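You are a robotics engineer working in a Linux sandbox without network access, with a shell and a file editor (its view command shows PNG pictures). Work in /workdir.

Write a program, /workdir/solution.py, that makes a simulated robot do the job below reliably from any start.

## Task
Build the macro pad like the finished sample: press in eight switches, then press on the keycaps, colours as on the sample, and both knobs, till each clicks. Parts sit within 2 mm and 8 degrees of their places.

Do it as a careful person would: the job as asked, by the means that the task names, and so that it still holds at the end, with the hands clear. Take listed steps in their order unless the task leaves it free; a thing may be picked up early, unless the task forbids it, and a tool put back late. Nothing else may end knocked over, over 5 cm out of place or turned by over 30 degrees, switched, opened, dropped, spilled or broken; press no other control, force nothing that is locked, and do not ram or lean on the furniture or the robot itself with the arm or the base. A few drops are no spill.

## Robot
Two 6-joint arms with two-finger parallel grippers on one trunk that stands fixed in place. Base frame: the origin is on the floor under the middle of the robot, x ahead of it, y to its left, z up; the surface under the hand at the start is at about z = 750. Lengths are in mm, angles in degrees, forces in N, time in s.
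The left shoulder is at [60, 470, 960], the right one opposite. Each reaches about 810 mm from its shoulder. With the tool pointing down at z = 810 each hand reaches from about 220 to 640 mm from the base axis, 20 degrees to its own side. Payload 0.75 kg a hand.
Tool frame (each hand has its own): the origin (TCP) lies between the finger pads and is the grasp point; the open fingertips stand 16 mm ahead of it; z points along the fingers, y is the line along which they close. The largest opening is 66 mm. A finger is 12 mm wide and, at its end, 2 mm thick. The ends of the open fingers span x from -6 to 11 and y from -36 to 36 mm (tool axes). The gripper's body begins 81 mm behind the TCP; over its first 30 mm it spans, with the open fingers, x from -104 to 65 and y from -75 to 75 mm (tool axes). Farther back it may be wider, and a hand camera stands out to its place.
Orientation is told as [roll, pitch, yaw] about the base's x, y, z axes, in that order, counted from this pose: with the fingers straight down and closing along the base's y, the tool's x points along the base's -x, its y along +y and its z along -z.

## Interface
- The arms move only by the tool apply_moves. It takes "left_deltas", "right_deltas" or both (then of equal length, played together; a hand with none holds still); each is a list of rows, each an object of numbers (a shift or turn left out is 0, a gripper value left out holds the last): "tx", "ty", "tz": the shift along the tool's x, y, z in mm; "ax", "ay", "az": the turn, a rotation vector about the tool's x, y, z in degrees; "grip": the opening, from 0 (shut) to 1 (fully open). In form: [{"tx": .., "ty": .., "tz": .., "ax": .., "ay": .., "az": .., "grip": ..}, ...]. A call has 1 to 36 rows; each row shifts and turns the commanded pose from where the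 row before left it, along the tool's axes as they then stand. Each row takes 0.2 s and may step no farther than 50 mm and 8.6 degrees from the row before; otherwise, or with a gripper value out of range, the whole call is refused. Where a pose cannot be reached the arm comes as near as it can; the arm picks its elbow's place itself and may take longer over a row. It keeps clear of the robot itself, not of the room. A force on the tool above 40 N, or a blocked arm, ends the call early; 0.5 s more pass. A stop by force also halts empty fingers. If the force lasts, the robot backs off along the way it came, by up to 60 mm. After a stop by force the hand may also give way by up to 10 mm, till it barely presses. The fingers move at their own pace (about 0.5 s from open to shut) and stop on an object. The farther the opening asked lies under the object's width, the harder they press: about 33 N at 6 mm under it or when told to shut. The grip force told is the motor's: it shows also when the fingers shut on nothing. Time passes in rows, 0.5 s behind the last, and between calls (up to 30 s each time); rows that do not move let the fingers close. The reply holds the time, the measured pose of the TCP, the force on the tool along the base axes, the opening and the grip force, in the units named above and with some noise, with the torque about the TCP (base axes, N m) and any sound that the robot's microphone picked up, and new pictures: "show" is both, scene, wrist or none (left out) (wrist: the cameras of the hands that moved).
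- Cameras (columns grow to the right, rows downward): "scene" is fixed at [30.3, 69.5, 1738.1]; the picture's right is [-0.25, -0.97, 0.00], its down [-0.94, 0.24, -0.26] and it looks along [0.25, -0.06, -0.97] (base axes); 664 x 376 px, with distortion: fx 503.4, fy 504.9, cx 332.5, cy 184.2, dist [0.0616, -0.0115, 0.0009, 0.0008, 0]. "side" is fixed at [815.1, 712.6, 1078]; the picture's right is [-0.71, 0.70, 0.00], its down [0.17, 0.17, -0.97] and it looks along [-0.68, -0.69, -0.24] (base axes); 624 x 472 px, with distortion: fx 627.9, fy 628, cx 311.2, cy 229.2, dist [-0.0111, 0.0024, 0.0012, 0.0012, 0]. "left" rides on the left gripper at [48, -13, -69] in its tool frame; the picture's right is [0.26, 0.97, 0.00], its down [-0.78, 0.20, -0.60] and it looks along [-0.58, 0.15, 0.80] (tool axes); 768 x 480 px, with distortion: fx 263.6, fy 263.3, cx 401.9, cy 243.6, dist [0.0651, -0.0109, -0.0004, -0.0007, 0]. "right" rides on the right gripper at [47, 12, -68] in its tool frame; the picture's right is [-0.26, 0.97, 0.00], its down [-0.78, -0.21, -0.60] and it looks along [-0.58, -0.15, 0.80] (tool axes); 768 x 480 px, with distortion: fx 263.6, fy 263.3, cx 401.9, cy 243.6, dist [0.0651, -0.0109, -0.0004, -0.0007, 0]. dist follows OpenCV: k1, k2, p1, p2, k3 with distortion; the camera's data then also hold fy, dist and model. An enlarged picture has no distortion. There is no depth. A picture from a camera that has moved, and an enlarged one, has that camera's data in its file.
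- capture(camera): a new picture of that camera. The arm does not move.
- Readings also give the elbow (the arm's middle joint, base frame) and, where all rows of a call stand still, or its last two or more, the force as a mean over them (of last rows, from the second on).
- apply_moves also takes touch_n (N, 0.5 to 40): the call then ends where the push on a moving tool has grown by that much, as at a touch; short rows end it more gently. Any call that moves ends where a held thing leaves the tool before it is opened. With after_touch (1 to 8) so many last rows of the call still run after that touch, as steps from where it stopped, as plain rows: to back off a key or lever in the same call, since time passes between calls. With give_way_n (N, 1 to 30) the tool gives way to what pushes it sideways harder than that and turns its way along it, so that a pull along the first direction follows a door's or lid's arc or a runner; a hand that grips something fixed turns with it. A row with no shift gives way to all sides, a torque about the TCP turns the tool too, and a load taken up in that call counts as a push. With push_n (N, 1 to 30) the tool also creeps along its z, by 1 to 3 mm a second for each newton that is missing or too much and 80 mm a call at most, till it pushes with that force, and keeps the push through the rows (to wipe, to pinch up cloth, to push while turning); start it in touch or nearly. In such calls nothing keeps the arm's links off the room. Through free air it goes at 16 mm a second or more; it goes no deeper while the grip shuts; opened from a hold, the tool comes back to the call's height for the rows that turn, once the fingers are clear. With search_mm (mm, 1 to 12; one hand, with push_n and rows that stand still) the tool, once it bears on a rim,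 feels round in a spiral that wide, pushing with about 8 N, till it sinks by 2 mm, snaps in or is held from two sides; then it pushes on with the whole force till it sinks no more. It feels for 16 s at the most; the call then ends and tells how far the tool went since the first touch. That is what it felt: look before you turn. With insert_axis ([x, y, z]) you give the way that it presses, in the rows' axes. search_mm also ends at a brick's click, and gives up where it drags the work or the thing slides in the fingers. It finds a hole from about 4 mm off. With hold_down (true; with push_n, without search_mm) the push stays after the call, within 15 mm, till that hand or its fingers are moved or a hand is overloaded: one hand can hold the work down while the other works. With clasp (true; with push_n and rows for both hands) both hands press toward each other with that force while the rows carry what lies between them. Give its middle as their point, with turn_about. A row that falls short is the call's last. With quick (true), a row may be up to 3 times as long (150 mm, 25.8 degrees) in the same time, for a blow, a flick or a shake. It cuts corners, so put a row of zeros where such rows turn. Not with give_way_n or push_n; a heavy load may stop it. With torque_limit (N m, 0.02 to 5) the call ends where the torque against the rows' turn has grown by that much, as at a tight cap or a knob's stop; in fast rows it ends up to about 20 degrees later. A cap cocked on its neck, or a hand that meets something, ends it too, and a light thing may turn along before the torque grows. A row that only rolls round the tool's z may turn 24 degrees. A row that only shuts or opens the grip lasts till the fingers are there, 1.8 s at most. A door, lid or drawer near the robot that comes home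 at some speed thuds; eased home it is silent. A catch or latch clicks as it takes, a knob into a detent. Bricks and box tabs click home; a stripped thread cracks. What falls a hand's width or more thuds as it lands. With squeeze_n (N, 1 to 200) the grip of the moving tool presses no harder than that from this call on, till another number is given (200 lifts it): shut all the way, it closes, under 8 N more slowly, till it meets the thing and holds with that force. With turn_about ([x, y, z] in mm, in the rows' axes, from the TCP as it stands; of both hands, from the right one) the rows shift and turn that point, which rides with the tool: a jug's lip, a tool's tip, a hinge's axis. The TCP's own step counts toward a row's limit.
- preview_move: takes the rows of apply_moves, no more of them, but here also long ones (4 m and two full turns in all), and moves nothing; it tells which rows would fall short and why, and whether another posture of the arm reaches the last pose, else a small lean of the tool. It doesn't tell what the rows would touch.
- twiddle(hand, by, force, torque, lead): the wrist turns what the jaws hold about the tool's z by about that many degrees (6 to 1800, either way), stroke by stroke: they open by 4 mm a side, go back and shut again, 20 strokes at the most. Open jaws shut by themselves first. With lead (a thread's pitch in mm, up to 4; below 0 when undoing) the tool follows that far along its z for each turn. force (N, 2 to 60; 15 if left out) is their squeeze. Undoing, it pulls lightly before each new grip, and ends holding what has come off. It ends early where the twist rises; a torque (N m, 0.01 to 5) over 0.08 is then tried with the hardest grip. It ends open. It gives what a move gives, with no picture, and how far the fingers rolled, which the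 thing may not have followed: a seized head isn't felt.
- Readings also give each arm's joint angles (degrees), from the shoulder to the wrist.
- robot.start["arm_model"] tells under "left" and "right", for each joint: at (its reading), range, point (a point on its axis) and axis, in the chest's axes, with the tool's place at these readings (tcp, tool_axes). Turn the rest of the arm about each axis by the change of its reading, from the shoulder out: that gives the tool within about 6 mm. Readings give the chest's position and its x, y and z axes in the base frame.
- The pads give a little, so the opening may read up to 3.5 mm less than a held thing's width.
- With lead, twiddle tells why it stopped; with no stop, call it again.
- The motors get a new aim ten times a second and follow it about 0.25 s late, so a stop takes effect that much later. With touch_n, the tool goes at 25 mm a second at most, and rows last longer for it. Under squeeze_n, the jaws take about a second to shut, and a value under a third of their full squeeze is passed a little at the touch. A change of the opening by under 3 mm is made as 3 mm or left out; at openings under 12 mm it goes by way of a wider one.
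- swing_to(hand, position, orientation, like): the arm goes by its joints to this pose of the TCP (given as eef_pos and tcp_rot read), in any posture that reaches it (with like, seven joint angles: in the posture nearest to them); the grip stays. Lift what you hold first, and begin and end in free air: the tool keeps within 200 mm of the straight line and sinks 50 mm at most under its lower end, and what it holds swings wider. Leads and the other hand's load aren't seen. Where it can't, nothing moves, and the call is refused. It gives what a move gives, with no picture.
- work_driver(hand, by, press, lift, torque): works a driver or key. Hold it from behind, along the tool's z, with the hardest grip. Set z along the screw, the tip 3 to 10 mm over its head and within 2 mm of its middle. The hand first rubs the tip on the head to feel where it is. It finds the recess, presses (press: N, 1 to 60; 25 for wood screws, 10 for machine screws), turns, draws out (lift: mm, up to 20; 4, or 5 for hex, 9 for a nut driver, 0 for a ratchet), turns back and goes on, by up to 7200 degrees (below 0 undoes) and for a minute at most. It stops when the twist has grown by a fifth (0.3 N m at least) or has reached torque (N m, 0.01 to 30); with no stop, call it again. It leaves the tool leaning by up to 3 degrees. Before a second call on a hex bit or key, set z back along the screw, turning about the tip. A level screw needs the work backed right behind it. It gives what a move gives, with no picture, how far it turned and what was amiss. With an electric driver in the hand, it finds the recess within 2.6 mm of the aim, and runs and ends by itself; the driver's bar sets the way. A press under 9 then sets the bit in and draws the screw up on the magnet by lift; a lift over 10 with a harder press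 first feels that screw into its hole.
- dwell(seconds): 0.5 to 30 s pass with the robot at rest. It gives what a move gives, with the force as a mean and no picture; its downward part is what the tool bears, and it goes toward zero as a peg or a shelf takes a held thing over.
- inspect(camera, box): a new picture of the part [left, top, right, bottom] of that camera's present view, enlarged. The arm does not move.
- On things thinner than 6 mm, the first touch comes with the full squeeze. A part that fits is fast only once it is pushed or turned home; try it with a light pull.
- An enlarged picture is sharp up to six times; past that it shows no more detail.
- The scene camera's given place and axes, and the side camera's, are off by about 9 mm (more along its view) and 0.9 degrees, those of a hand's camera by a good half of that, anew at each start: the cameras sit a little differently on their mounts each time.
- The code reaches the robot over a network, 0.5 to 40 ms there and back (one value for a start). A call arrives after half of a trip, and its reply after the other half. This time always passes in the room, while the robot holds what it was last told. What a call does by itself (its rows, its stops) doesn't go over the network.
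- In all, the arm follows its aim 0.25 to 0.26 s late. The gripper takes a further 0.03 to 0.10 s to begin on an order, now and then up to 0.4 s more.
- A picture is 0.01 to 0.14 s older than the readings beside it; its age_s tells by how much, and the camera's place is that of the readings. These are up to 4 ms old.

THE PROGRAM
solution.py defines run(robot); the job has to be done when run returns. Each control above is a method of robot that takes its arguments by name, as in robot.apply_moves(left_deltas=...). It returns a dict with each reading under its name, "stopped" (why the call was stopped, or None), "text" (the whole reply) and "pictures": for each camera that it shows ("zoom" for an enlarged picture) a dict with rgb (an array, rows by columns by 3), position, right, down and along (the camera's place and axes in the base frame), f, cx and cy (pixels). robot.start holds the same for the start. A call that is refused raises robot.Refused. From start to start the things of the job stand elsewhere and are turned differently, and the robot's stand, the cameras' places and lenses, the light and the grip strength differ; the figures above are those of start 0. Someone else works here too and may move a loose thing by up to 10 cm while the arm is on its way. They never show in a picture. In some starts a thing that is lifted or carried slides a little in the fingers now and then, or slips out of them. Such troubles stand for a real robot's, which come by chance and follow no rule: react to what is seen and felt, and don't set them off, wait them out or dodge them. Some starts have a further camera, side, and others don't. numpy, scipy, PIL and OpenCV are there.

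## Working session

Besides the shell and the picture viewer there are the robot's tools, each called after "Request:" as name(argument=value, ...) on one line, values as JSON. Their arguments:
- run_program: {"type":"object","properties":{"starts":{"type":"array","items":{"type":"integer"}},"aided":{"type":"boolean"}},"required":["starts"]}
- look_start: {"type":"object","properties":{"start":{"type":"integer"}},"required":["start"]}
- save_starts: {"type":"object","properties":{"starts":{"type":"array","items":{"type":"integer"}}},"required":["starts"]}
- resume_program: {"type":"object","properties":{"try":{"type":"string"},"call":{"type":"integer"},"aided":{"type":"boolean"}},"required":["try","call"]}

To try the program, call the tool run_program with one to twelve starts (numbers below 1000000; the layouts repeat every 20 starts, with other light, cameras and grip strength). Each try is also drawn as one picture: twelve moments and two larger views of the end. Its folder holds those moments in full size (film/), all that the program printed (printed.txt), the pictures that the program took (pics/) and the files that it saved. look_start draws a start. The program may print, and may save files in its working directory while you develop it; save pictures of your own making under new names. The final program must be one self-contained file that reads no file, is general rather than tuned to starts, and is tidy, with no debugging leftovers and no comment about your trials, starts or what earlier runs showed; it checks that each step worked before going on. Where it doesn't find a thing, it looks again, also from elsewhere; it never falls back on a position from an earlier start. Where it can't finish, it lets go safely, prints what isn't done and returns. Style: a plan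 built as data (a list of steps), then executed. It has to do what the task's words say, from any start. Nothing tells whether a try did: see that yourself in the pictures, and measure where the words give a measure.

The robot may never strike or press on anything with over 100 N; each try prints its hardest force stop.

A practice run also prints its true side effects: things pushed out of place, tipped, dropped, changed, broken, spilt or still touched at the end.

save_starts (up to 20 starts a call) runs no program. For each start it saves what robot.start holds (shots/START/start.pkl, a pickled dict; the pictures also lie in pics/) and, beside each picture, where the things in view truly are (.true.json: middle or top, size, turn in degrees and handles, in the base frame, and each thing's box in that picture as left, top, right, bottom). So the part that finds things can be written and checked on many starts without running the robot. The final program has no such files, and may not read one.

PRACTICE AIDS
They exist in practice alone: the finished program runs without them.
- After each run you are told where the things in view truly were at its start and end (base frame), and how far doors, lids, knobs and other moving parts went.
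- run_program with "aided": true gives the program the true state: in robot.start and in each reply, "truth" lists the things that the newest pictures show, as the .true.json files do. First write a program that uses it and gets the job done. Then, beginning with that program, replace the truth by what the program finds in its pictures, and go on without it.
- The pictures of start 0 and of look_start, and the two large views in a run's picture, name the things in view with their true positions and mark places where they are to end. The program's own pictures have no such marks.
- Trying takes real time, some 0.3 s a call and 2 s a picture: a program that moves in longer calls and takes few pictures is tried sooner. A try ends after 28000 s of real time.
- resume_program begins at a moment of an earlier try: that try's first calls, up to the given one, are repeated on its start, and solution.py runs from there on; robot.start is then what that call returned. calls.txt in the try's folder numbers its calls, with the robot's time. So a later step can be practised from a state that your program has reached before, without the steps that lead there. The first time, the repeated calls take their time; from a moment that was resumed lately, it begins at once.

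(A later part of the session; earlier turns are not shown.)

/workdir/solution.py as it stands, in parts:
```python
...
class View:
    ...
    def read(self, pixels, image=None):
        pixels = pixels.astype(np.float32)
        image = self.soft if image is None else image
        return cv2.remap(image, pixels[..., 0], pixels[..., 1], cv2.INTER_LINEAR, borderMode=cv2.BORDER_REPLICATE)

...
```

```bash
cd /workdir; sed -n 1380,1790p solution.py
```

```text
    colour: np.ndarray
    margin: float
    handovers: int = 0
    setbacks: int = 0
    tried: np.ndarray = field(default_factory=lambda: UP)  # the line along which the jaws last closed in on it

    @property
    def centre(self):
        return apply(self.pose, self.shape.centre)

    def sides(self):
        """The frames to take it by. After a failure, every other try goes across the last one."""
        frames = all_sides(self.shape, self.pose)
        return [T for T in frames if self.setbacks % 2 == 0 or abs(T[:3, 1] @ self.tried) < 0.8] or frames


def laid_flat(T):
    return flat_pose([*T[:2, 3], DESK + PLATE_HEIGHT], yaw_of(T))


def beyond_pad(pad, point):
    """How far a point lies outside a pad's outline, seen from above."""
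    return (abs(apply(inv(pad), point)[..., :2]) - CASE_HALF).max(-1)


class Bench:
    """What is known about the things on the desk, and the ways to look for them."""

    def __init__(self, robot):
        self.arms = [Arm(robot, "left"), Arm(robot, "right")]
        self.pads = {}  # the poses of the case and of the sample
        self.colours = []  # of the sample's caps
        self.loose = []  # the parts that lie about
        self.filled = {}  # the part in each seat
        self.leads = []  # places where a part has got lost
        self.followed = []  # the leads that have been looked at
        self.lost = []  # the parts that were given up, where they were last known to be
        self.doubts = []  # places where something like a part was seen
        self.ground = []  # places where things have stood, and so the desk is

    @property
    def clicks(self):
        return sum(arm.clicks for arm in self.arms)

    @property
    def vacant(self):
        return [seat for seat in ALL_SEATS if seat not in self.filled]

    def mounted(self, but=None):
        return [(seat.shape, seat.pose(self.pads[CASE])) for seat in self.filled if seat != but]

    def obstacles(self, but=None):
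        pads = [(PLATE, self.pads[CASE]), (SAMPLE, self.pads[SAMPLE])]
        return pads + self.mounted() + [(part.shape, part.pose) for part in self.loose if part is not but]

    def floor(self, point):
        """The height that something at this place stands on."""
        return DESK + PLATE_HEIGHT * any(beyond_pad(pad, point) < 0 for pad in self.pads.values())

    def use(self, arm):
        """Get the other arm out of the way."""
        for other in self.arms:
            if other is not arm:
                other.park()
        return arm

    def nearest_arm(self, point):
        """The arm that looks at a place best; the one at work if there is little to choose between them."""
        return self.use(min(self.arms, key=lambda arm: norm(point - arm.chain.shoulder) + 50 * arm.parked))

    def overlook(self, arm, point, distance, turn=15, **options):
        """Bring the camera over a place, with the picture's long side across the desk but for a turn."""
        yaw = -arm.chain.heading(point) - turn * arm.outward
        arm.travel(arm.viewpoint(point, distance, yaw, -8), HIGH, **options)

    # ------------------------------------------------ the two pads

    def spot_pads(self, arm, centre, shapes, blockers):
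        """The view, the shape and the fit of each pad that is seen from above a place."""
        try:
            self.overlook(arm, centre, 330)
        except Unreachable:
            return []
        found = []
        for guess in pad_guesses(arm.look(), centre):
            view = arm.look_at(CASE, guess, 1.5)
            try:
                fits = {shape: fit_pad(view, shape, [guess, guess @ flat_pose(0, 180)], blockers()) for shape in shapes}
            except Lost:
                continue
            shape = max(fits, key=lambda key: fits[key].score)
            if fits[shape].score > 0.48 and fits[shape].visible > 0.85:
                found.append((view, shape, fits[shape]))
        return sorted(found, key=lambda sighting: -sighting[2].score)

    def find_pads(self, arm, hints):
        marks = {}
        for centre in [*hints, *(np.array([x, y * arm.outward, DESK]) for x, y in PAD_PLACES)]:
            for view, shape, fit in self.spot_pads(arm, centre, (CASE, SAMPLE), lambda: arm.fingers):
                if shape not in marks and all(beyond_pad(m.pose, fit.pose[:3, 3]) > 0 for m in marks.values()):
                    marks[shape] = Mark(laid_flat(fit.pose))
                    arm.chain.learn(arm.q, view, shape, fit, marks[shape])
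                if len(marks) == 2:
                    return marks
        raise Lost("the case and the sample weren't both found")

    @staticmethod
    def study_pads(arm, marks):
        order = sorted(marks, key=lambda shape: -norm(marks[shape].pose[:3, 3] - arm.chain.shoulder))
        for which, distance, turn, lean, aside in CALIBRATION_VIEWS:
            shape, mark = order[which], marks[order[which]]
            try:
                q = arm.viewpoint(mark.pose[:3, 3], distance, turn * arm.outward, lean, aside)
            except Unreachable:
                continue
            arm.travel(q, HIGH, grip=20)
            view = arm.look_at(shape, mark.pose, 1.25)
            fit = fit_pad(view, shape, [mark.pose], arm.fingers)
            if fit.score > 0.4:
                arm.chain.learn(arm.q, view, shape, fit, mark)
        arm.chain.weed()

    def calibrate_arm(self, arm, hints=()):
        """Learn the errors of an arm's readings from the pads and from its own fingers; returns the pads' marks."""
        self.use(arm).chain.forget()
        marks = self.find_pads(arm, hints)
        for _ in range(3):
            if len(arm.chain.sightings) < 7:
                self.study_pads(arm, marks)
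        (fingers, tool), = arm.fingers
        view, info = arm.look(FINGERS_BOX), information(6, 0.4)
        fit = locate(view, fingers, tool, info, reach=9, tries=4)
        fit = refine(view, fingers, fit.pose, fit.pose, info)
        arm.chain.learn(arm.q, view, fingers, fit, None)
        if fit.score < 0.45 or len(arm.chain.sightings) < 8 or arm.chain.misfit > 8:
            raise Trouble(f"the {arm.side} hand's pictures don't agree with each other")
        return marks

    def calibrate(self):
        """Both arms in turn; then both take on the frame that lies halfway between their own."""
        left = self.calibrate_arm(self.arms[0])
        right = self.calibrate_arm(self.arms[1], [left[shape].pose[:3, 3] for shape in (SAMPLE, CASE)])
        middle = between(left[SAMPLE].pose, right[SAMPLE].pose, 0.5)
        for arm, marks in zip(self.arms, (left, right)):
            arm.chain.reframe(middle @ inv(marks[SAMPLE].pose))
        if norm(gap(left[CASE].pose, right[CASE].pose)[:3]) > 5:
            raise Trouble("the two hands see the pads at different places")
        self.pads = {CASE: left[CASE].pose, SAMPLE: middle}
        self.ground = [point for pad in self.pads.values() for point in apply(pad, ring(CASE_HALF, 0, 0, steps=1))]

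    def find_pad_again(self, arm, shape, held=lambda: []):
        """Look for a pad that isn't where it was."""
        other = self.pads[SAMPLE if shape is CASE else CASE]
        for shift in ((0, 0), (-90, 90), (90, 90), (0, -110)):
            centre = self.pads[shape][:3, 3] + [*shift, 0]
            model = furnished(self.filled) if shape is CASE else SAMPLE
            for _, _, fit in self.spot_pads(arm, centre, [model], lambda: arm.fingers + held()):
                if beyond_pad(other, fit.pose[:3, 3]) > 0:
                    self.pads[shape] = laid_flat(fit.pose)
                    return
        raise Lost(f"the {shape.name} wasn't found again")

    def check_pads(self):
        """See whether the pads have been moved, lest their parts be taken for loose ones."""
        for shape in self.pads:
            with contextlib.suppress(Lost):
                self.find_pad_again(self.nearest_arm(self.pads[CASE][:3, 3]), shape)

    def see_case(self, arm, held=lambda: []):
        """Measure the case from where the hand is. If it has been moved, find it and return False."""
        view = arm.look_at(CASE, self.pads[CASE], 1.2)
        blockers = arm.fingers + held() + self.mounted()
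        for reach in (4, 12):
            fit = locate(view, CASE, self.pads[CASE], information([4, 4, 1.5], [0.7, 0.7, 3]), blockers, reach, 4)
            fit = unslipped(view, CASE, fit, blockers)
            if fit.score > 0.38:
                arm.chain.learn(arm.q, view, CASE, fit, Mark(laid_flat(fit.pose)))
                self.pads[CASE] = arm.chain.camera(arm.q) @ inv(view.camera) @ fit.pose
                return True
        self.find_pad_again(arm, CASE, held)
        return False

    def read_colours(self, pad):
        """The hues of the caps on the sample, or on the finished case."""
        arm, seen = self.nearest_arm(self.pads[pad][:3, 3]), []
        for turn, lean in ((40, 0), (0, 10), (-40, -8), (70, 8), (-70, 0), (20, -16), (0, 0)):
            arm.travel(arm.viewpoint(self.pads[pad][:3, 3], 200, turn * arm.outward, lean), HIGH, grip=FULL_OPENING)
            view = arm.look_at(SAMPLE, self.pads[pad], 1.25)
            fit = fit_pad(view, SAMPLE, [self.pads[pad]], arm.fingers)
            if fit.score < 0.42:
                self.find_pad_again(arm, pad)
                continue
            seen.append([hue_if_seen(view, fit.pose @ seat, arm.fingers) for seat in SEATS[CAP]])
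            if np.isfinite(seen).sum(0).min() >= 3:
                return np.nanmedian(seen, axis=0)
        raise Lost(f"the caps on the {pad.name} weren't all seen")

    # ------------------------------------------------ the loose parts

    def suits(self, part, seat):
        if part.shape is not seat.shape:
            return False
        return seat.shape is not CAP or norm(part.colour - self.colours[seat.index]) < SAME_COLOUR

    def lacking(self, seats):
        """The seats that no trusty loose part is known for."""
        spare, without = [part for part in self.loose if part.setbacks < 3], []
        for seat in seats:
            part = next((part for part in spare if self.suits(part, seat)), None)
            if part:
                spare.remove(part)
            else:
                without.append(seat)
        return without

    def fixtures(self):
        """The shape and the middle of each part that is in place on either pad."""
        fixed = self.mounted() + [(seat.shape, seat.pose(self.pads[SAMPLE])) for seat in ALL_SEATS]
        return [(shape, apply(T, shape.centre)) for shape, T in fixed]

    def belongs_to_pad(self, part):
        """Whether what was taken for a loose part is a mounted one, an empty socket or a pad's wall."""
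        sockets = [seat.pose(self.pads[CASE])[:2, 3] for seat in self.vacant if seat.shape is SWITCH]
        return (any(norm(part.centre - at) < (11 if shape is part.shape else 5) for shape, at in self.fixtures())
                or part.pose[2, 2] < -0.6 and any(norm(part.centre[:2] - at) < 4 for at in sockets)
                or any(PLATE.hull.distance(apply(inv(pad), part.centre)) < (-4 if stands(part.pose) else 3)
                       for pad in self.pads.values()))

    def vet(self, part):
        """Make sure, from close by, that a part is free to be taken."""
        for seat in self.vacant:
            off = apply(inv(seat.pose(self.pads[CASE])), part.pose[:3, 3])
            if self.suits(part, seat) and is_plumb(part.pose) and norm(off[:2]) < 2.5 and abs(off[2]) < 3.5:
                self.loose.remove(part)
                self.filled[seat] = part
                raise Trouble(f"a part has dropped into {seat}")
        aloft = apply(part.pose, part.shape.corners)[:, 2].min() > self.floor(part.centre) + 11
        if self.belongs_to_pad(part) or aloft and part.setbacks < 2:
            self.lose(part, part.centre)
            raise Lost(f"the {part.shape.name} doesn't seem to be a loose one")

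    def examine(self, arm, point, astray):
        """Take a closer look at a spot, and add what is there to the loose parts if it is one."""
        view = arm.look(arm.box_around(point + box_corners((-25, 25), (-25, 25), (0,))))
        floor = self.floor(point)
        try:
            found = [identify(view, point, floor, arm.fingers, astray)]
            if floor > DESK or astray and -0.2 < margin(*found[0]) < 0.05:  # it may lie on top of something
                found.append(identify(view, point, floor + 10, arm.fingers, astray))
        except Lost:
            return
        shape, fit = max(found, key=lambda item: margin(*item))
        part = Part(shape, settled(shape, unsunk(view, shape, fit.pose)), hue(view, fit.pose), margin(shape, fit))
        if not stands(part.pose) and all(norm((part.centre - lead)[:2]) > 220 for lead in self.followed):
            part.margin -= 0.12  # far from any mishap, what looks like a fallen part is mostly something else
        known = any(norm(part.centre - other.centre) < 11 for other in self.loose)
        if known or self.belongs_to_pad(part) or shape is CAP and lettering(view, fit.pose) > 0.045:
            return
        if part.margin > 0:
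            part.setbacks = max([old.setbacks for old in self.lost if norm(old.centre - part.centre) < 10], default=0)
            self.loose.append(part)
            self.ground.append(part.centre)
        elif part.margin > -0.2 and floor == DESK and all(norm(part.centre - at) > 12 for _, at in self.doubts):
            self.doubts.append((part.margin, part.centre))

    def is_open(self, point, floor):
        """Whether a new part may be at a point: over that floor, and where no other is known to be."""
        taken = [(part.centre, 13) for part in self.loose]
        taken += [(at, 8) for shape, at in self.fixtures() if shape is not SWITCH]
        beyond = min(beyond_pad(pad, point) for pad in self.pads.values())
        return (beyond > 3 if floor == DESK else beyond < 0) and all(norm((point - at)[:2]) > r for at, r in taken)

    def scan(self, centre, distance, turn, thorough):
        """Examine what is new around a place; if thorough, look also for fallen parts and on the pads."""
        centre = np.r_[centre[:2], DESK + 10]
        arm = self.nearest_arm(centre)
        try:
            self.overlook(arm, centre, distance, turn, grip=FULL_OPENING)
        except Unreachable:
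            return
        half = np.array([0.38, 0.56]) * distance
        view = arm.look(arm.box_around(centre + 0.85 * box_corners(*zip(-half, half), (0,))))
        for floor, dark, most in SPOT_KINDS if thorough else SPOT_KINDS[:1]:
            points = [point for point, merit in spots(view, centre, half, floor + 9, dark)
                      if (thorough or merit > 0.12) and self.is_open(point, floor)
                      and not (dark and view.covered(point[None], arm.fingers, 2)[0])]
            for point in points[:most]:
                astray = {seat.shape for seat in self.lacking(self.vacant)}
                if astray - {CAP} if dark else astray:
                    self.examine(arm, point, astray if thorough else ())

    def places_to_search(self):
        for count, (shift, distance, turn) in enumerate(SURVEY_ROUNDS):
            yield from ((np.add(place, shift), distance, turn, count > (not self.lost)) for place in SURVEY)
            doubts, self.doubts = sorted(self.doubts, key=lambda doubt: -doubt[0]), []
            yield from ((place, 180, -turn, True) for _, place in doubts[:6])

    def search(self, seats):
        """Look where parts have got lost, then all over the desk until there is a part for each of the seats."""
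        while self.leads:
            lead = self.leads.pop()
            self.followed.append(lead)
            for shift, distance, turn in LEAD_VIEWS:
                if self.lacking(self.vacant):
                    self.scan(lead + [shift, 0, 0], distance, turn, True)
        for place in self.places_to_search():
            if not self.lacking(seats):
                return
            self.scan(*place)
        for part in self.loose:
            part.setbacks %= 3

    def see(self, arm, shape, guesses, blockers=(), reach=3.0, depths=(0,)):
        """Measure a part close to the hand. It keeps the first guess's tilt unless the picture speaks against that."""
        view, blockers = arm.look_at(shape, guesses[0], 2.2), arm.fingers + list(blockers)
        free = fit_part(view, shape, guesses, blockers, reach, depths)
        kept = fit_part(view, shape, guesses[:1], blockers, reach, (-2, 0, 2), slack=(2, 0.3))
        fit = kept if kept.score > free.score - 0.02 else free
        fit.pose = shifted(fit.pose, HANDLING[shape].shrink * (apply(fit.pose, shape.centre) - view.eye))
        return view, fit

    def lose(self, part, place):
        """Forget where a part is, and note where to look for it."""
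        if part in self.loose:
            self.loose.remove(part)
        self.lost.append(part)
        self.leads.append(np.array(place))

    def leave(self, part, T, sure):
        """Count a part among the loose ones again; if it isn't sure to be at the pose T, it is looked for there."""
        part.pose = settled(part.shape, T)
        if sure:
            self.loose.append(part)
        else:
            self.lose(part, part.centre)

    def free_spots(self, arm, near, users):
        """Bare places on the desk around a point that suit the arms that are to use them, the best first."""
        centre = np.r_[near[:2], DESK]
        self.overlook(arm, centre, 300)
        view = arm.look(arm.box_around(centre + box_corners((-110, 110), (-150, 150), (0,))))
        top = Map(view, centre, (130, 160), 1.0)

        def away(point):
            return np.linalg.norm((top.points - point)[..., :2], axis=-1)

        outline = ConvexHull(np.array(self.ground)[:, :2]).equations
        outside = (top.points[..., :2] @ outline[:, :2].T + outline[:, 2]).max(-1)
        room = np.min([beyond_pad(pad, top.points) - 12 for pad in self.pads.values()]
                      + [away(part.centre) - 8 for part in self.loose], axis=0)
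        far = np.max([away(user.chain.shoulder) for user in users], axis=0)
        worries = [(roughness(top, 17) / 0.045) ** 2, np.minimum(roughness(top, 25) / 0.03 - 1, 1.7),
                   (oddness(top, 17) - 0.07) / 0.035, (outside + 5) / 5, (40 - room) / 12, (far - 530) / 40,
                   (STAND_FRONT + 80 - top.points[..., 0]) / 25, away(centre) / 300]
        worry = (np.maximum(worries, 0) ** 2).sum(0)
        cells = top.peaks((1 / (1 + worry)).astype(np.float32), 0.02, 14)
        return [(worry[cell], top.points[cell]) for cell in cells[:5]]


def furnished(seats):
    """The case with the parts in these seats, which hide some of its edges."""
    return Shape("case", CASE.solids + [Solid(apply(seat.pose(pose()), seat.shape.corners * 1.05)) for seat in seats],
                 CASE.creases)


# ---------------------------------------------------------------- doing the job

HANDOVER = 7.0  # the strain that it is worth to spare a part the way by the other hand
TOO_AWKWARD = 60.0
MIDDLE = np.array([330.0, 0.0, DESK])  # where both hands reach
NUDGES = [(0, 0), (0, 0), (0.9, 0), (-0.9, 0), (0, 0.8), (0, -0.8)]  # of the aim, for each try at a seat
PRESSES = (3, 6, 9, 12, 16, 20, 25, 30)


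@dataclass
class Load:
    """A part in a hand."""
    arm: Arm
    part: Part
    pose: np.ndarray  # in the tool's frame
    origin: np.ndarray  # the tool's pose when it took the part

    def blockers(self):
        return [(self.part.shape, self.arm.tool @ self.pose)]

    @property
    def foot(self):
        """The middle of the part's underside, in the tool's frame."""
        return self.pose[:3, 3]

    @property
    def held(self):
        width = HANDLING[self.part.shape].width
        return width - 3.5 < self.arm.opening < width + 2


class Job:
    def __init__(self, robot):
        self.bench = Bench(robot)
        self.load = None
        self.heard = 0  # the clicks that came before the last part was brought to its seat
        self.silent = []  # the seats whose parts sit flush without having clicked

    # ------------------------------------------------ the steps of the plan

    def calibrate(self):
        self.bench.calibrate()

    def read_sample(self):
        self.bench.colours = self.bench.read_colours(SAMPLE)
```

```bash
cd /workdir; sed -n 1790,2170p solution.py
```

```text
    def find_parts(self):
        self.bench.search(ALL_SEATS)

    def mount(self, seat):
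        """Bring a part to the seat and press it till it clicks."""
        if seat not in self.bench.filled:
            self.pick(*self.fetch(seat))
            self.insert(seat)
        if not self.clicked:
            self.press(seat)
        self.heard = self.bench.clicks

    def compare(self):
        """See that the pad looks like the sample."""
        unlike = np.linalg.norm(self.bench.read_colours(CASE) - self.bench.colours, axis=1) > SAME_COLOUR
        if unlike.any():
            raise Trouble(f"caps {(np.flatnonzero(unlike) + 1).tolist()} don't look like the sample's")

    def withdraw(self):
        for arm in self.bench.arms:
            arm.park()

    def recover(self):
        self.put_back()
        self.bench.check_pads()

    def put_back(self):
        """Lift the hands clear, and put back what is held."""
        for arm in self.bench.arms:
            arm.rise()
        load = self.load
        if load and load.held:
            self.set_down(load.origin)
        elif load:
            here, back = load.arm.tool[:3, 3], gap(load.arm.tool, load.origin)[:3]
            self.bench.lose(load.part, here + min(0.5 * norm(back), 60) * unit(back))
            self.load = None

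    # ------------------------------------------------ getting a part into the hand

    def fetch(self, seat):
        """Choose a part and a route to the seat. First clear the pads, and set a part upright or hand it over."""
        bench, shape = self.bench, seat.shape
        for _ in range(8):
            bench.search([seat])
            parts = [part for part in bench.loose if bench.suits(part, seat)]
            if not parts:
                raise Lost(f"no part was found for {seat}")
            strays = [part for part in bench.loose if bench.floor(part.centre) > DESK and part.setbacks < 4]
            parts = strays or [part for part in parts if part.setbacks < 3] or parts
            ready = [part for part in parts if is_plumb(part.pose) and bench.suits(part, seat)]
            if not ready:
                self.tip_over(min(parts, key=lambda part: part.setbacks))
                continue
            around = [(SAMPLE, bench.pads[SAMPLE]), *bench.mounted()]
            ends = ways(bench.arms, shape, seat.turns(bench.pads[CASE]), NARROW, around)
            offers = []
            for part in ready:
                starts = ways(bench.arms, shape, part.sides(), WIDE, bench.obstacles(part))
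                direct = best_route(starts, ends, 2)
                detour = easiest(starts) + 2 * easiest(ends) + HANDOVER * 3 ** part.handovers
                offers.append((min(direct.strain, detour) + 5 * part.setbacks, part, direct, detour, starts))
            total, part, direct, detour, starts = min(offers, key=lambda offer: offer[0])
            part.setbacks += 1
            if not np.isfinite(total):
                raise Unreachable(f"no hand can bring a part to {seat}")
            if direct.strain <= detour:
                return part, direct
            self.hand_over(part, starts, ends)
        raise Trouble(f"no part could be made ready for {seat}")

    def hand_over(self, part, starts, ends):
        """Stand a part where it can be taken with the grasp that its seat calls for."""
        bench, shape = self.bench, part.shape
        arm = bench.use(min(starts, key=lambda key: starts[key][0])[0])
        offers = []
        for worry, spot in bench.free_spots(arm, MIDDLE, bench.arms):
            for yaw in [0] if shape is KNOB else [0, 30, 60]:
                there = ways(bench.arms, shape, all_sides(shape, flat_pose(spot, yaw)), WIDE, bench.obstacles(part))
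                route = best_route(starts, there)
                offers.append((worry + route.strain + best_route(there, ends, 2).strain, route))
        total, route = min(offers, key=lambda offer: offer[0], default=(np.inf, None))
        part.handovers += 1
        if not np.isfinite(total):
            raise Unreachable(f"there is no place to hand a {shape.name} over")
        self.pick(part, route)
        self.set_down(route.end @ hold(shape, route.lean))
        part.setbacks = 0

    def tip_over(self, part):
        """Move a part to a bare place. If there is room, a fallen one is turned a quarter by the hand's lean."""
        bench, shape = self.bench, part.shape
        obstacles = bench.obstacles(part)
        tall = obstacles + [(SAMPLE, bench.pads[CASE])]
        tipping = tipping_routes(bench.arms, shape, part.pose, tall)
        carrying = stray_routes(bench.arms, shape, part.pose, LEANS, obstacles)
        routes = tipping[:1] + carrying[:1] + tipping[1:] + carrying[1:]
        part.setbacks += 1
        if not routes:
            raise Unreachable(f"no hand can take the stray {shape.name}")
        route = routes[min(part.setbacks, len(routes)) - 1]
        held, ends = inv(route.start @ hold(shape, route.lean)) @ part.pose, []
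        near = np.clip(part.centre, MIDDLE - [0, 150, 0], MIDDLE + [60, 350, 0])
        for (worry, spot), yaw in itertools.product(bench.free_spots(bench.use(route.arm), near, [route.arm]),
                                                    range(0, 360, 30)):
            T = flat_pose(spot + 3 * UP, yaw) @ hold(shape, TIPPING.get(route.lean, route.lean))
            onward = min((way.strain for way in tipping_routes(bench.arms, shape, T @ held, tall)), default=60)
            ends.append((worry + strain(route.arm, T, HANDLING[shape].width + WIDE, tall) + onward, T))
        total, end = min(ends, key=lambda offer: offer[0], default=(np.inf, None))
        if not np.isfinite(total):
            raise Unreachable(f"there is no place to tip a {shape.name} over")
        self.pick(part, route)
        self.set_down(end)
        part.setbacks = 0

    def confirm(self, arm, part):
        """See from close by that the part is still there, and that it is what it seemed."""
        shape, before = part.shape, part.pose
        if beyond_pad(self.bench.pads[CASE], part.centre) < 0 and not self.bench.see_case(arm):
            raise Lost("the case has been moved")
        guesses = [before, *tilted(shape, before, 18, 6)]
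        if shape is KNOB:
            guesses.append(before @ pose(2 * shape.centre, rot([180, 0, 0])))
        depths = (0,) if is_plumb(before) and shape is not KNOB else (-3, 0, 3)
        view, fit = self.bench.see(arm, shape, guesses, reach=7, depths=depths)
        lettered = part.setbacks < 2 and lettering(view, fit.pose) > 0.06  # a finger's shadow may look like a stroke
        other_cap = shape is CAP and (lettered or norm(hue(view, fit.pose) - part.colour) > 0.7)
        if margin(shape, fit) < -0.08 or other_cap:
            self.bench.lose(part, part.centre)
            raise Lost(f"the {shape.name} isn't where it was seen")
        part.pose = settled(shape, fit.pose)
        self.bench.vet(part)
        if angle(before[:3, 2], fit.pose[:3, 2]) > 40 or is_plumb(before) != is_plumb(fit.pose):
            raise Trouble(f"the {shape.name} lies another way than it seemed")

    def grasp_pose(self, part, route):
        """The tool's pose for taking a part, with the fingertips clear of what it stands on."""
        T = grasp_frame(part.shape, part.pose, yaw_of(route.start)) @ hold(part.shape, route.lean)
        lowest = apply(T, finger_points(HANDLING[part.shape].width + WIDE))[:, 2].min()
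        return shifted(T, max(0.0, self.bench.floor(part.centre) + 1.5 - lowest) * UP)

    def straddle(self, part, route):
        """Lower the open fingers around a part."""
        arm, shape, tip = route.arm, part.shape, fingertip(route.lean)
        arm.go(shifted(self.grasp_pose(part, route), 12 * UP), fine=True)
        for attempt in range(5):
            _, fit = self.bench.see(arm, shape, [part.pose])
            if margin(shape, fit) < -0.2:
                self.bench.lose(part, part.centre)
                raise Lost(f"the {shape.name} isn't seen between the fingers")
            part.pose = settled(shape, fit.pose)
            self.bench.vet(part)
            grasp = self.grasp_pose(part, route)
            miss = apply(grasp, tip) - apply(arm.tool, tip)
            if norm(miss[:2]) < 1.8 + 0.3 * attempt and abs(miss[2] - 0.2) < 1.0 + 0.2 * attempt:
                return
            if attempt:
                arm.lift(10)
            self.descend(arm, grasp, tip, 0, 1.2)
            arm.sink(tip, apply(grasp, tip)[2])
        raise Blocked(f"the fingers don't get down around the {shape.name}")

    def pick(self, part, route):
        arm, shape = self.bench.use(route.arm), part.shape
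        arm.travel(arm.posture(shifted(self.grasp_pose(part, route), 30 * UP)), HIGH, grip=HANDLING[shape].width + WIDE)
        self.confirm(arm, part)
        part.tried = route.start[:3, 1]
        self.straddle(part, route)
        if not is_plumb(part.pose) or self.bench.floor(part.centre) > DESK:  # it may not give way to the first finger
            arm.set_grip(0, squeeze_n=8)
        arm.set_grip(0, squeeze_n=SQUEEZE)
        squared = grasp_frame(shape, part.pose, yaw_of(route.start))
        held = inv(arm.tool) @ (squared if is_plumb(part.pose) else part.pose)
        load = Load(arm, part, shifted(held, [0, -apply(held, shape.centre)[1], 0]), arm.tool)
        if not load.held:
            arm.set_grip(HANDLING[shape].width + WIDE)
            raise Trouble(f"the fingers didn't close on the {shape.name}'s sides")
        self.load, part.setbacks, part.tried = load, 1, UP
        self.bench.loose.remove(part)

    def see_load(self):
        """Measure how the part sits in the fingers."""
        load, shape = self.load, self.load.part.shape
        middle = load.arm.tool @ load.pose @ pose(shape.centre)
        for turns, reach in (((0,), 2.0), ((0, -15, 15, -30, 30), 6.0)):
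            guesses = [middle @ pose(0, rot([0, turn, 0])) @ pose(-shape.centre) for turn in turns]
            _, fit = self.bench.see(load.arm, shape, guesses, reach=reach, depths=(0,) if reach < 3 else (-3, 0, 3))
            if fit.score > SURE[shape] - 0.08:
                break
        if fit.score < SURE[shape] - 0.2 or not load.held:
            raise Lost(f"the {shape.name} isn't seen in the fingers")
        load.pose = inv(load.arm.tool) @ fit.pose

    def let_go(self):
        """Take the weight off the part, open the fingers a little, and rise."""
        arm = self.load.arm
        arm.send([arm.aim_for(arm.q, 0)])
        opening, self.load = arm.opening, None
        arm.set_grip(opening + NARROW)
        arm.lift(30)

    def set_down(self, T):
        """Lower the tool through the pose T until its part touches down, and let the part go."""
        load, arm, part = self.load, self.load.arm, self.load.part
        points = np.vstack([apply(load.pose, part.shape.corners), finger_points(arm.opening)])
        lowest = points[apply(T, points)[:, 2].argmin()]
        floor = self.bench.floor(apply(T, lowest))
        T = shifted(T, (floor - apply(T, lowest)[2]) * UP)
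        arm.travel(arm.posture(shifted(T, 25 * UP)), LOW)
        arm.go(shifted(T, 8 * UP), fine=True)
        arm.lower(lowest, floor - 1, 2, 4)
        self.bench.leave(part, arm.tool @ load.pose, is_plumb(arm.tool @ load.pose))
        self.let_go()

    # ------------------------------------------------ getting it home

    @property
    def clicked(self):
        return self.bench.clicks > self.heard

    def seat_goal(self, seat):
        """The turn of the seat that suits the way the part is held, a little tilted if the reach demands it."""
        load, options = self.load, []
        now = load.arm.tool @ load.pose
        for square, tilt in itertools.product(seat.turns(self.bench.pads[CASE]), (0, -3, 3)):
            P = square @ pose(0, rot(tilt * load.pose[1, :3]))
            effort = strain(load.arm, P @ inv(load.pose), load.arm.opening, []) + 3 * abs(tilt)
            options.append((effort + angle(P[:3, 0], now[:3, 0]) / 40, P))
        effort, goal = min(options, key=lambda way: way[0])
        if effort > TOO_AWKWARD:
            raise Unreachable(f"{seat} can't be reached with the part held like this")
        tips = apply(inv(self.bench.pads[CASE]) @ goal @ inv(load.pose), finger_points(load.arm.opening))
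        if tips[:, 2].min() + HANDLING[seat.shape].entered < 1:
            raise Trouble("the part sits too deep in the fingers")
        return goal

    def insert(self, seat):
        """Lower the held part into its seat, and let it go only once it has gone in."""
        load, arm, rim = self.load, self.load.arm, HANDLING[seat.shape].rim
        hovering, self.heard = False, self.bench.clicks
        for nudge in NUDGES:
            if not hovering:
                arm.travel(arm.posture(shifted(self.seat_goal(seat), (rim + 30) * UP) @ inv(load.pose)), LOW)
            self.see_load()
            hovering = self.bench.see_case(arm, load.blockers)
            if hovering:
                goal = self.seat_goal(seat) @ pose([*nudge, 0])
                try:
                    self.descend(arm, goal @ inv(load.pose), load.foot, rim - 0.5, 0.55)
                except Blocked:
                    self.bench.leads.append(goal[:3, 3])
                    raise
                if self.push_in(goal):
                    self.bench.filled[seat] = load.part
                    self.let_go()
                    return
                arm.lift(12)
        raise Trouble(f"the part doesn't go into {seat}")

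    @staticmethod
    def descend(arm, T, point, height, slack):
        """Hover just over the tool's pose T, so that on lowering its point passes that high over where it is at T."""
        spot = apply(T, point) + height * UP
        drop = arm.drop(point)
        arm.go(shifted(T, height * UP - 3.5 * drop), fine=True)
        arm.line_up(point, spot, 3.5, slack * np.r_[1, np.linspace(1, 3, 11)])

    def push_in(self, goal):
        """Lower the held part and lean on it; returns whether it can be let go. A cap has to click for that."""
        load, arm, handling = self.load, self.load.arm, HANDLING[self.load.part.shape]

        def height():
            return apply(arm.tool, load.foot)[2] - goal[2, 3]

        with contextlib.suppress(Trouble):
            arm.lower(load.foot, goal[2, 3] + handling.rim - 2.5, 0, 3)
            arm.lower(load.foot, goal[2, 3] + height() - 1.5, 3)
            if load.part.shape is KNOB and height() < handling.entered:
                arm.go(shifted(goal, UP) @ inv(load.pose), pace=3)
            for force in handling.pushes:
                if self.clicked or force > 9 and height() > handling.entered:
                    break
                arm.lower(load.foot, np.inf, force)
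        if self.clicked:
            return True
        felt = apply(inv(goal) @ arm.tool, load.foot)
        self.see_load()
        seen = inv(goal) @ arm.tool @ load.pose
        highest = handling.entered - 1.5 * (abs(felt[:2]).max() > 1.3)
        return load.part.shape is not CAP and is_plumb(seen) and max(felt[2], seen[2, 3] - 1.2) < highest

    def pressing_way(self, seat, turn):
        """The arm, the tool's turn and its tip for pressing a part; if it does, as the hand is now but for a turn."""
        bench = self.bench
        top = apply(seat.pose(bench.pads[CASE]), seat.shape.height * UP)
        around, offers = [(SAMPLE, bench.pads[SAMPLE]), *bench.mounted(seat)], []
        for arm, lean, yaw in itertools.product(bench.arms, LEANS, range(-180, 180, 30)):
            R, tip = tool_turn(yaw_of(arm.tool) + 180 + turn + yaw, lean), fingertip(lean)
            effort = strain(arm, pose(top - R @ tip, R), 0, around) + abs(lean) / 20
            offers.append((effort + abs(yaw) / 60 + 3 * arm.parked, arm, R, tip))
        return min(offers, key=lambda offer: offer[0])[1:]

    def press(self, seat):
        """Press a part that rests in its seat home with the shut fingertips."""
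        bench, shape = self.bench, seat.shape
        for turn, highest in ((0, 3.8), (0, 3.0), (90, 2.2), (-90, 2.2)):
            arm, R, tip = self.pressing_way(seat, turn)
            above = pose(apply(seat.pose(bench.pads[CASE]), (shape.height + 22) * UP) - R @ tip, R)
            offset = gap(bench.use(arm).tool, above)
            if norm(offset[:3]) > 15 or norm(offset[3:]) > 10:
                arm.travel(arm.posture(above), LOW, grip=HANDLING[shape].width + NARROW)
            if not bench.see_case(arm):
                raise Lost("the case has been moved")
            self.check_seated(arm, seat, highest)
            top = apply(seat.pose(bench.pads[CASE]), shape.height * UP)
            arm.go(pose(top + 16 * UP - R @ tip, R), grip=0, squeeze_n=10)
            self.descend(arm, pose(top - R @ tip, R), tip, 3.5, 1.0)
            with contextlib.suppress(Trouble):
                arm.lower(tip, top[2] + 1, 0, 3)
                for force in itertools.takewhile(lambda _: not self.clicked, PRESSES):
                    arm.lower(tip, np.inf, force)
            arm.lift(30)
            if self.clicked:
                return
            arm.set_grip(HANDLING[shape].width + NARROW)
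        self.silent.append(seat)

    def check_seated(self, arm, seat, highest):
        """A part that doesn't rest squarely in its seat counts as a loose one again."""
        bench, shape = self.bench, seat.shape
        rest = seat.pose(bench.pads[CASE])
        beside = [(other, T) for other, T in bench.mounted() if norm(gap(T, rest)[:2]) > 1]
        guesses = [shifted(rest, 1.5 * UP), shifted(rest, 5 * UP), *tilted(shape, shifted(rest, 3 * UP), 20, 8)]
        _, fit = bench.see(arm, shape, guesses, beside, 4)
        off = apply(inv(rest), fit.pose[:3, 3])
        if fit.score < SURE[shape] - 0.1 or norm(off[:2]) > 2 or off[2] > highest or angle(fit.pose[:3, 2], UP) > 14:
            bench.leave(bench.filled.pop(seat), fit.pose, margin(shape, fit) > 0.05)
            raise Trouble(f"the part doesn't sit in {seat}")


@dataclass
class Step:
    title: str
    action: object  # a method of Job
    arguments: tuple = ()
    tries: int = 3


PLAN = [Step("calibrate the hands", Job.calibrate),
        Step("read the sample's colours", Job.read_sample),
        Step("find the parts", Job.find_parts),
        *[Step(f"press home {seat}", Job.mount, (seat,), 10) for seat in ALL_SEATS],
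        Step("compare the pad with the sample", Job.compare)]
ENDING = [Step("put down what is held", Job.put_back), Step("take the hands away", Job.withdraw)]


def carry_out(job, step):
    """Try a step until it works; returns whether it did."""
    for attempt in range(step.tries):
        try:
            if attempt:
                job.recover()
            step.action(job, *step.arguments)
            return True
        except (Trouble, np.linalg.LinAlgError) as trouble:
            print(f"{step.title}: {trouble}")
    return False


def run(robot):
    job = Job(robot)
    left = list(itertools.dropwhile(lambda step: carry_out(job, step), PLAN))
    left += [step for step in ENDING if not carry_out(job, step)]
    undone = [f"hear {seat} click" for seat in job.silent] + [step.title for step in left]
    print("Not done: " + "; ".join(undone) if undone else "The macro pad is built.")
```

```bash
cd /workdir; cat dev/build.py; ls src; for f in src/*.py; do echo "$f: $(tail -c 3 $f | xxd -p)"; done; grep -n -B2 "^# ------" solution.py | head -60
```

```text
import glob,sys
parts=sorted(glob.glob('/workdir/src/[0-8]*.py'))+sys.argv[1:]
open('/workdir/solution.py','w').write(''.join(open(f).read() for f in parts))
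compile(open('/workdir/solution.py').read(),'solution.py','exec')
10_base.py
20_shapes.py
30_fit.py
35_find.py
40_chain.py
50_arm.py
60_grasp.py
70_bench.py
80_job.py
src/10_base.py: 
src/20_shapes.py: 
src/30_fit.py: 
src/35_find.py: 
src/40_chain.py: 
src/50_arm.py: 
src/60_grasp.py: 
src/70_bench.py: 
src/80_job.py: 
25-
26-
27:# ---------------------------------------------------------------- geometry
--
108-
109-
110:# ---------------------------------------------------------------- shapes of the things (mm)
--
287-
288-
289:# ---------------------------------------------------------------- fitting shapes to pictures
--
459-
460-
461:# ---------------------------------------------------------------- finding things in pictures
--
690-    detail[dark | ~top.valid] = 1
691-    return cv2.dilate(detail, (np.linalg.norm(top.offsets(radius), axis=-1) <= radius).astype(np.uint8))
692:# ---------------------------------------------------------------- kinematics and calibration
--
908-
909-
910:# ---------------------------------------------------------------- moving an arm
--
1217-
1218-
1219:# ---------------------------------------------------------------- choosing grasps
--
1359-
1360-
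1361:# ---------------------------------------------------------------- knowing what lies where
--
1743-
1744-
1745:# ---------------------------------------------------------------- doing the jobbash: xxd: command not found
bash: xxd: command not found
bash: xxd: command not found
bash: xxd: command not found
bash: xxd: command not found
bash: xxd: command not found
bash: xxd: command not found
bash: xxd: command not found
bash: xxd: command not found
```

```bash
cd /workdir; printf '\n\n' >> src/35_find.py; python3 dev/build.py; grep -n -B3 "kinematics and calibration" solution.py; python3 -m pyflakes solution.py 2>&1 | head; python3 -c "import ast;ast.parse(open('solution.py').read())"; cp -r src dev/src_037; tail -5 solution.py
```

```text
691-    return cv2.dilate(detail, (np.linalg.norm(top.offsets(radius), axis=-1) <= radius).astype(np.uint8))
692-
693-
694:# ---------------------------------------------------------------- kinematics and calibration
python3.13: No module named pyflakes
    job = Job(robot)
    left = list(itertools.dropwhile(lambda step: carry_out(job, step), PLAN))
    left += [step for step in ENDING if not carry_out(job, step)]
    undone = [f"hear {seat} click" for seat in job.silent] + [step.title for step in left]
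    print("Not done: " + "; ".join(undone) if undone else "The macro pad is built.")
```

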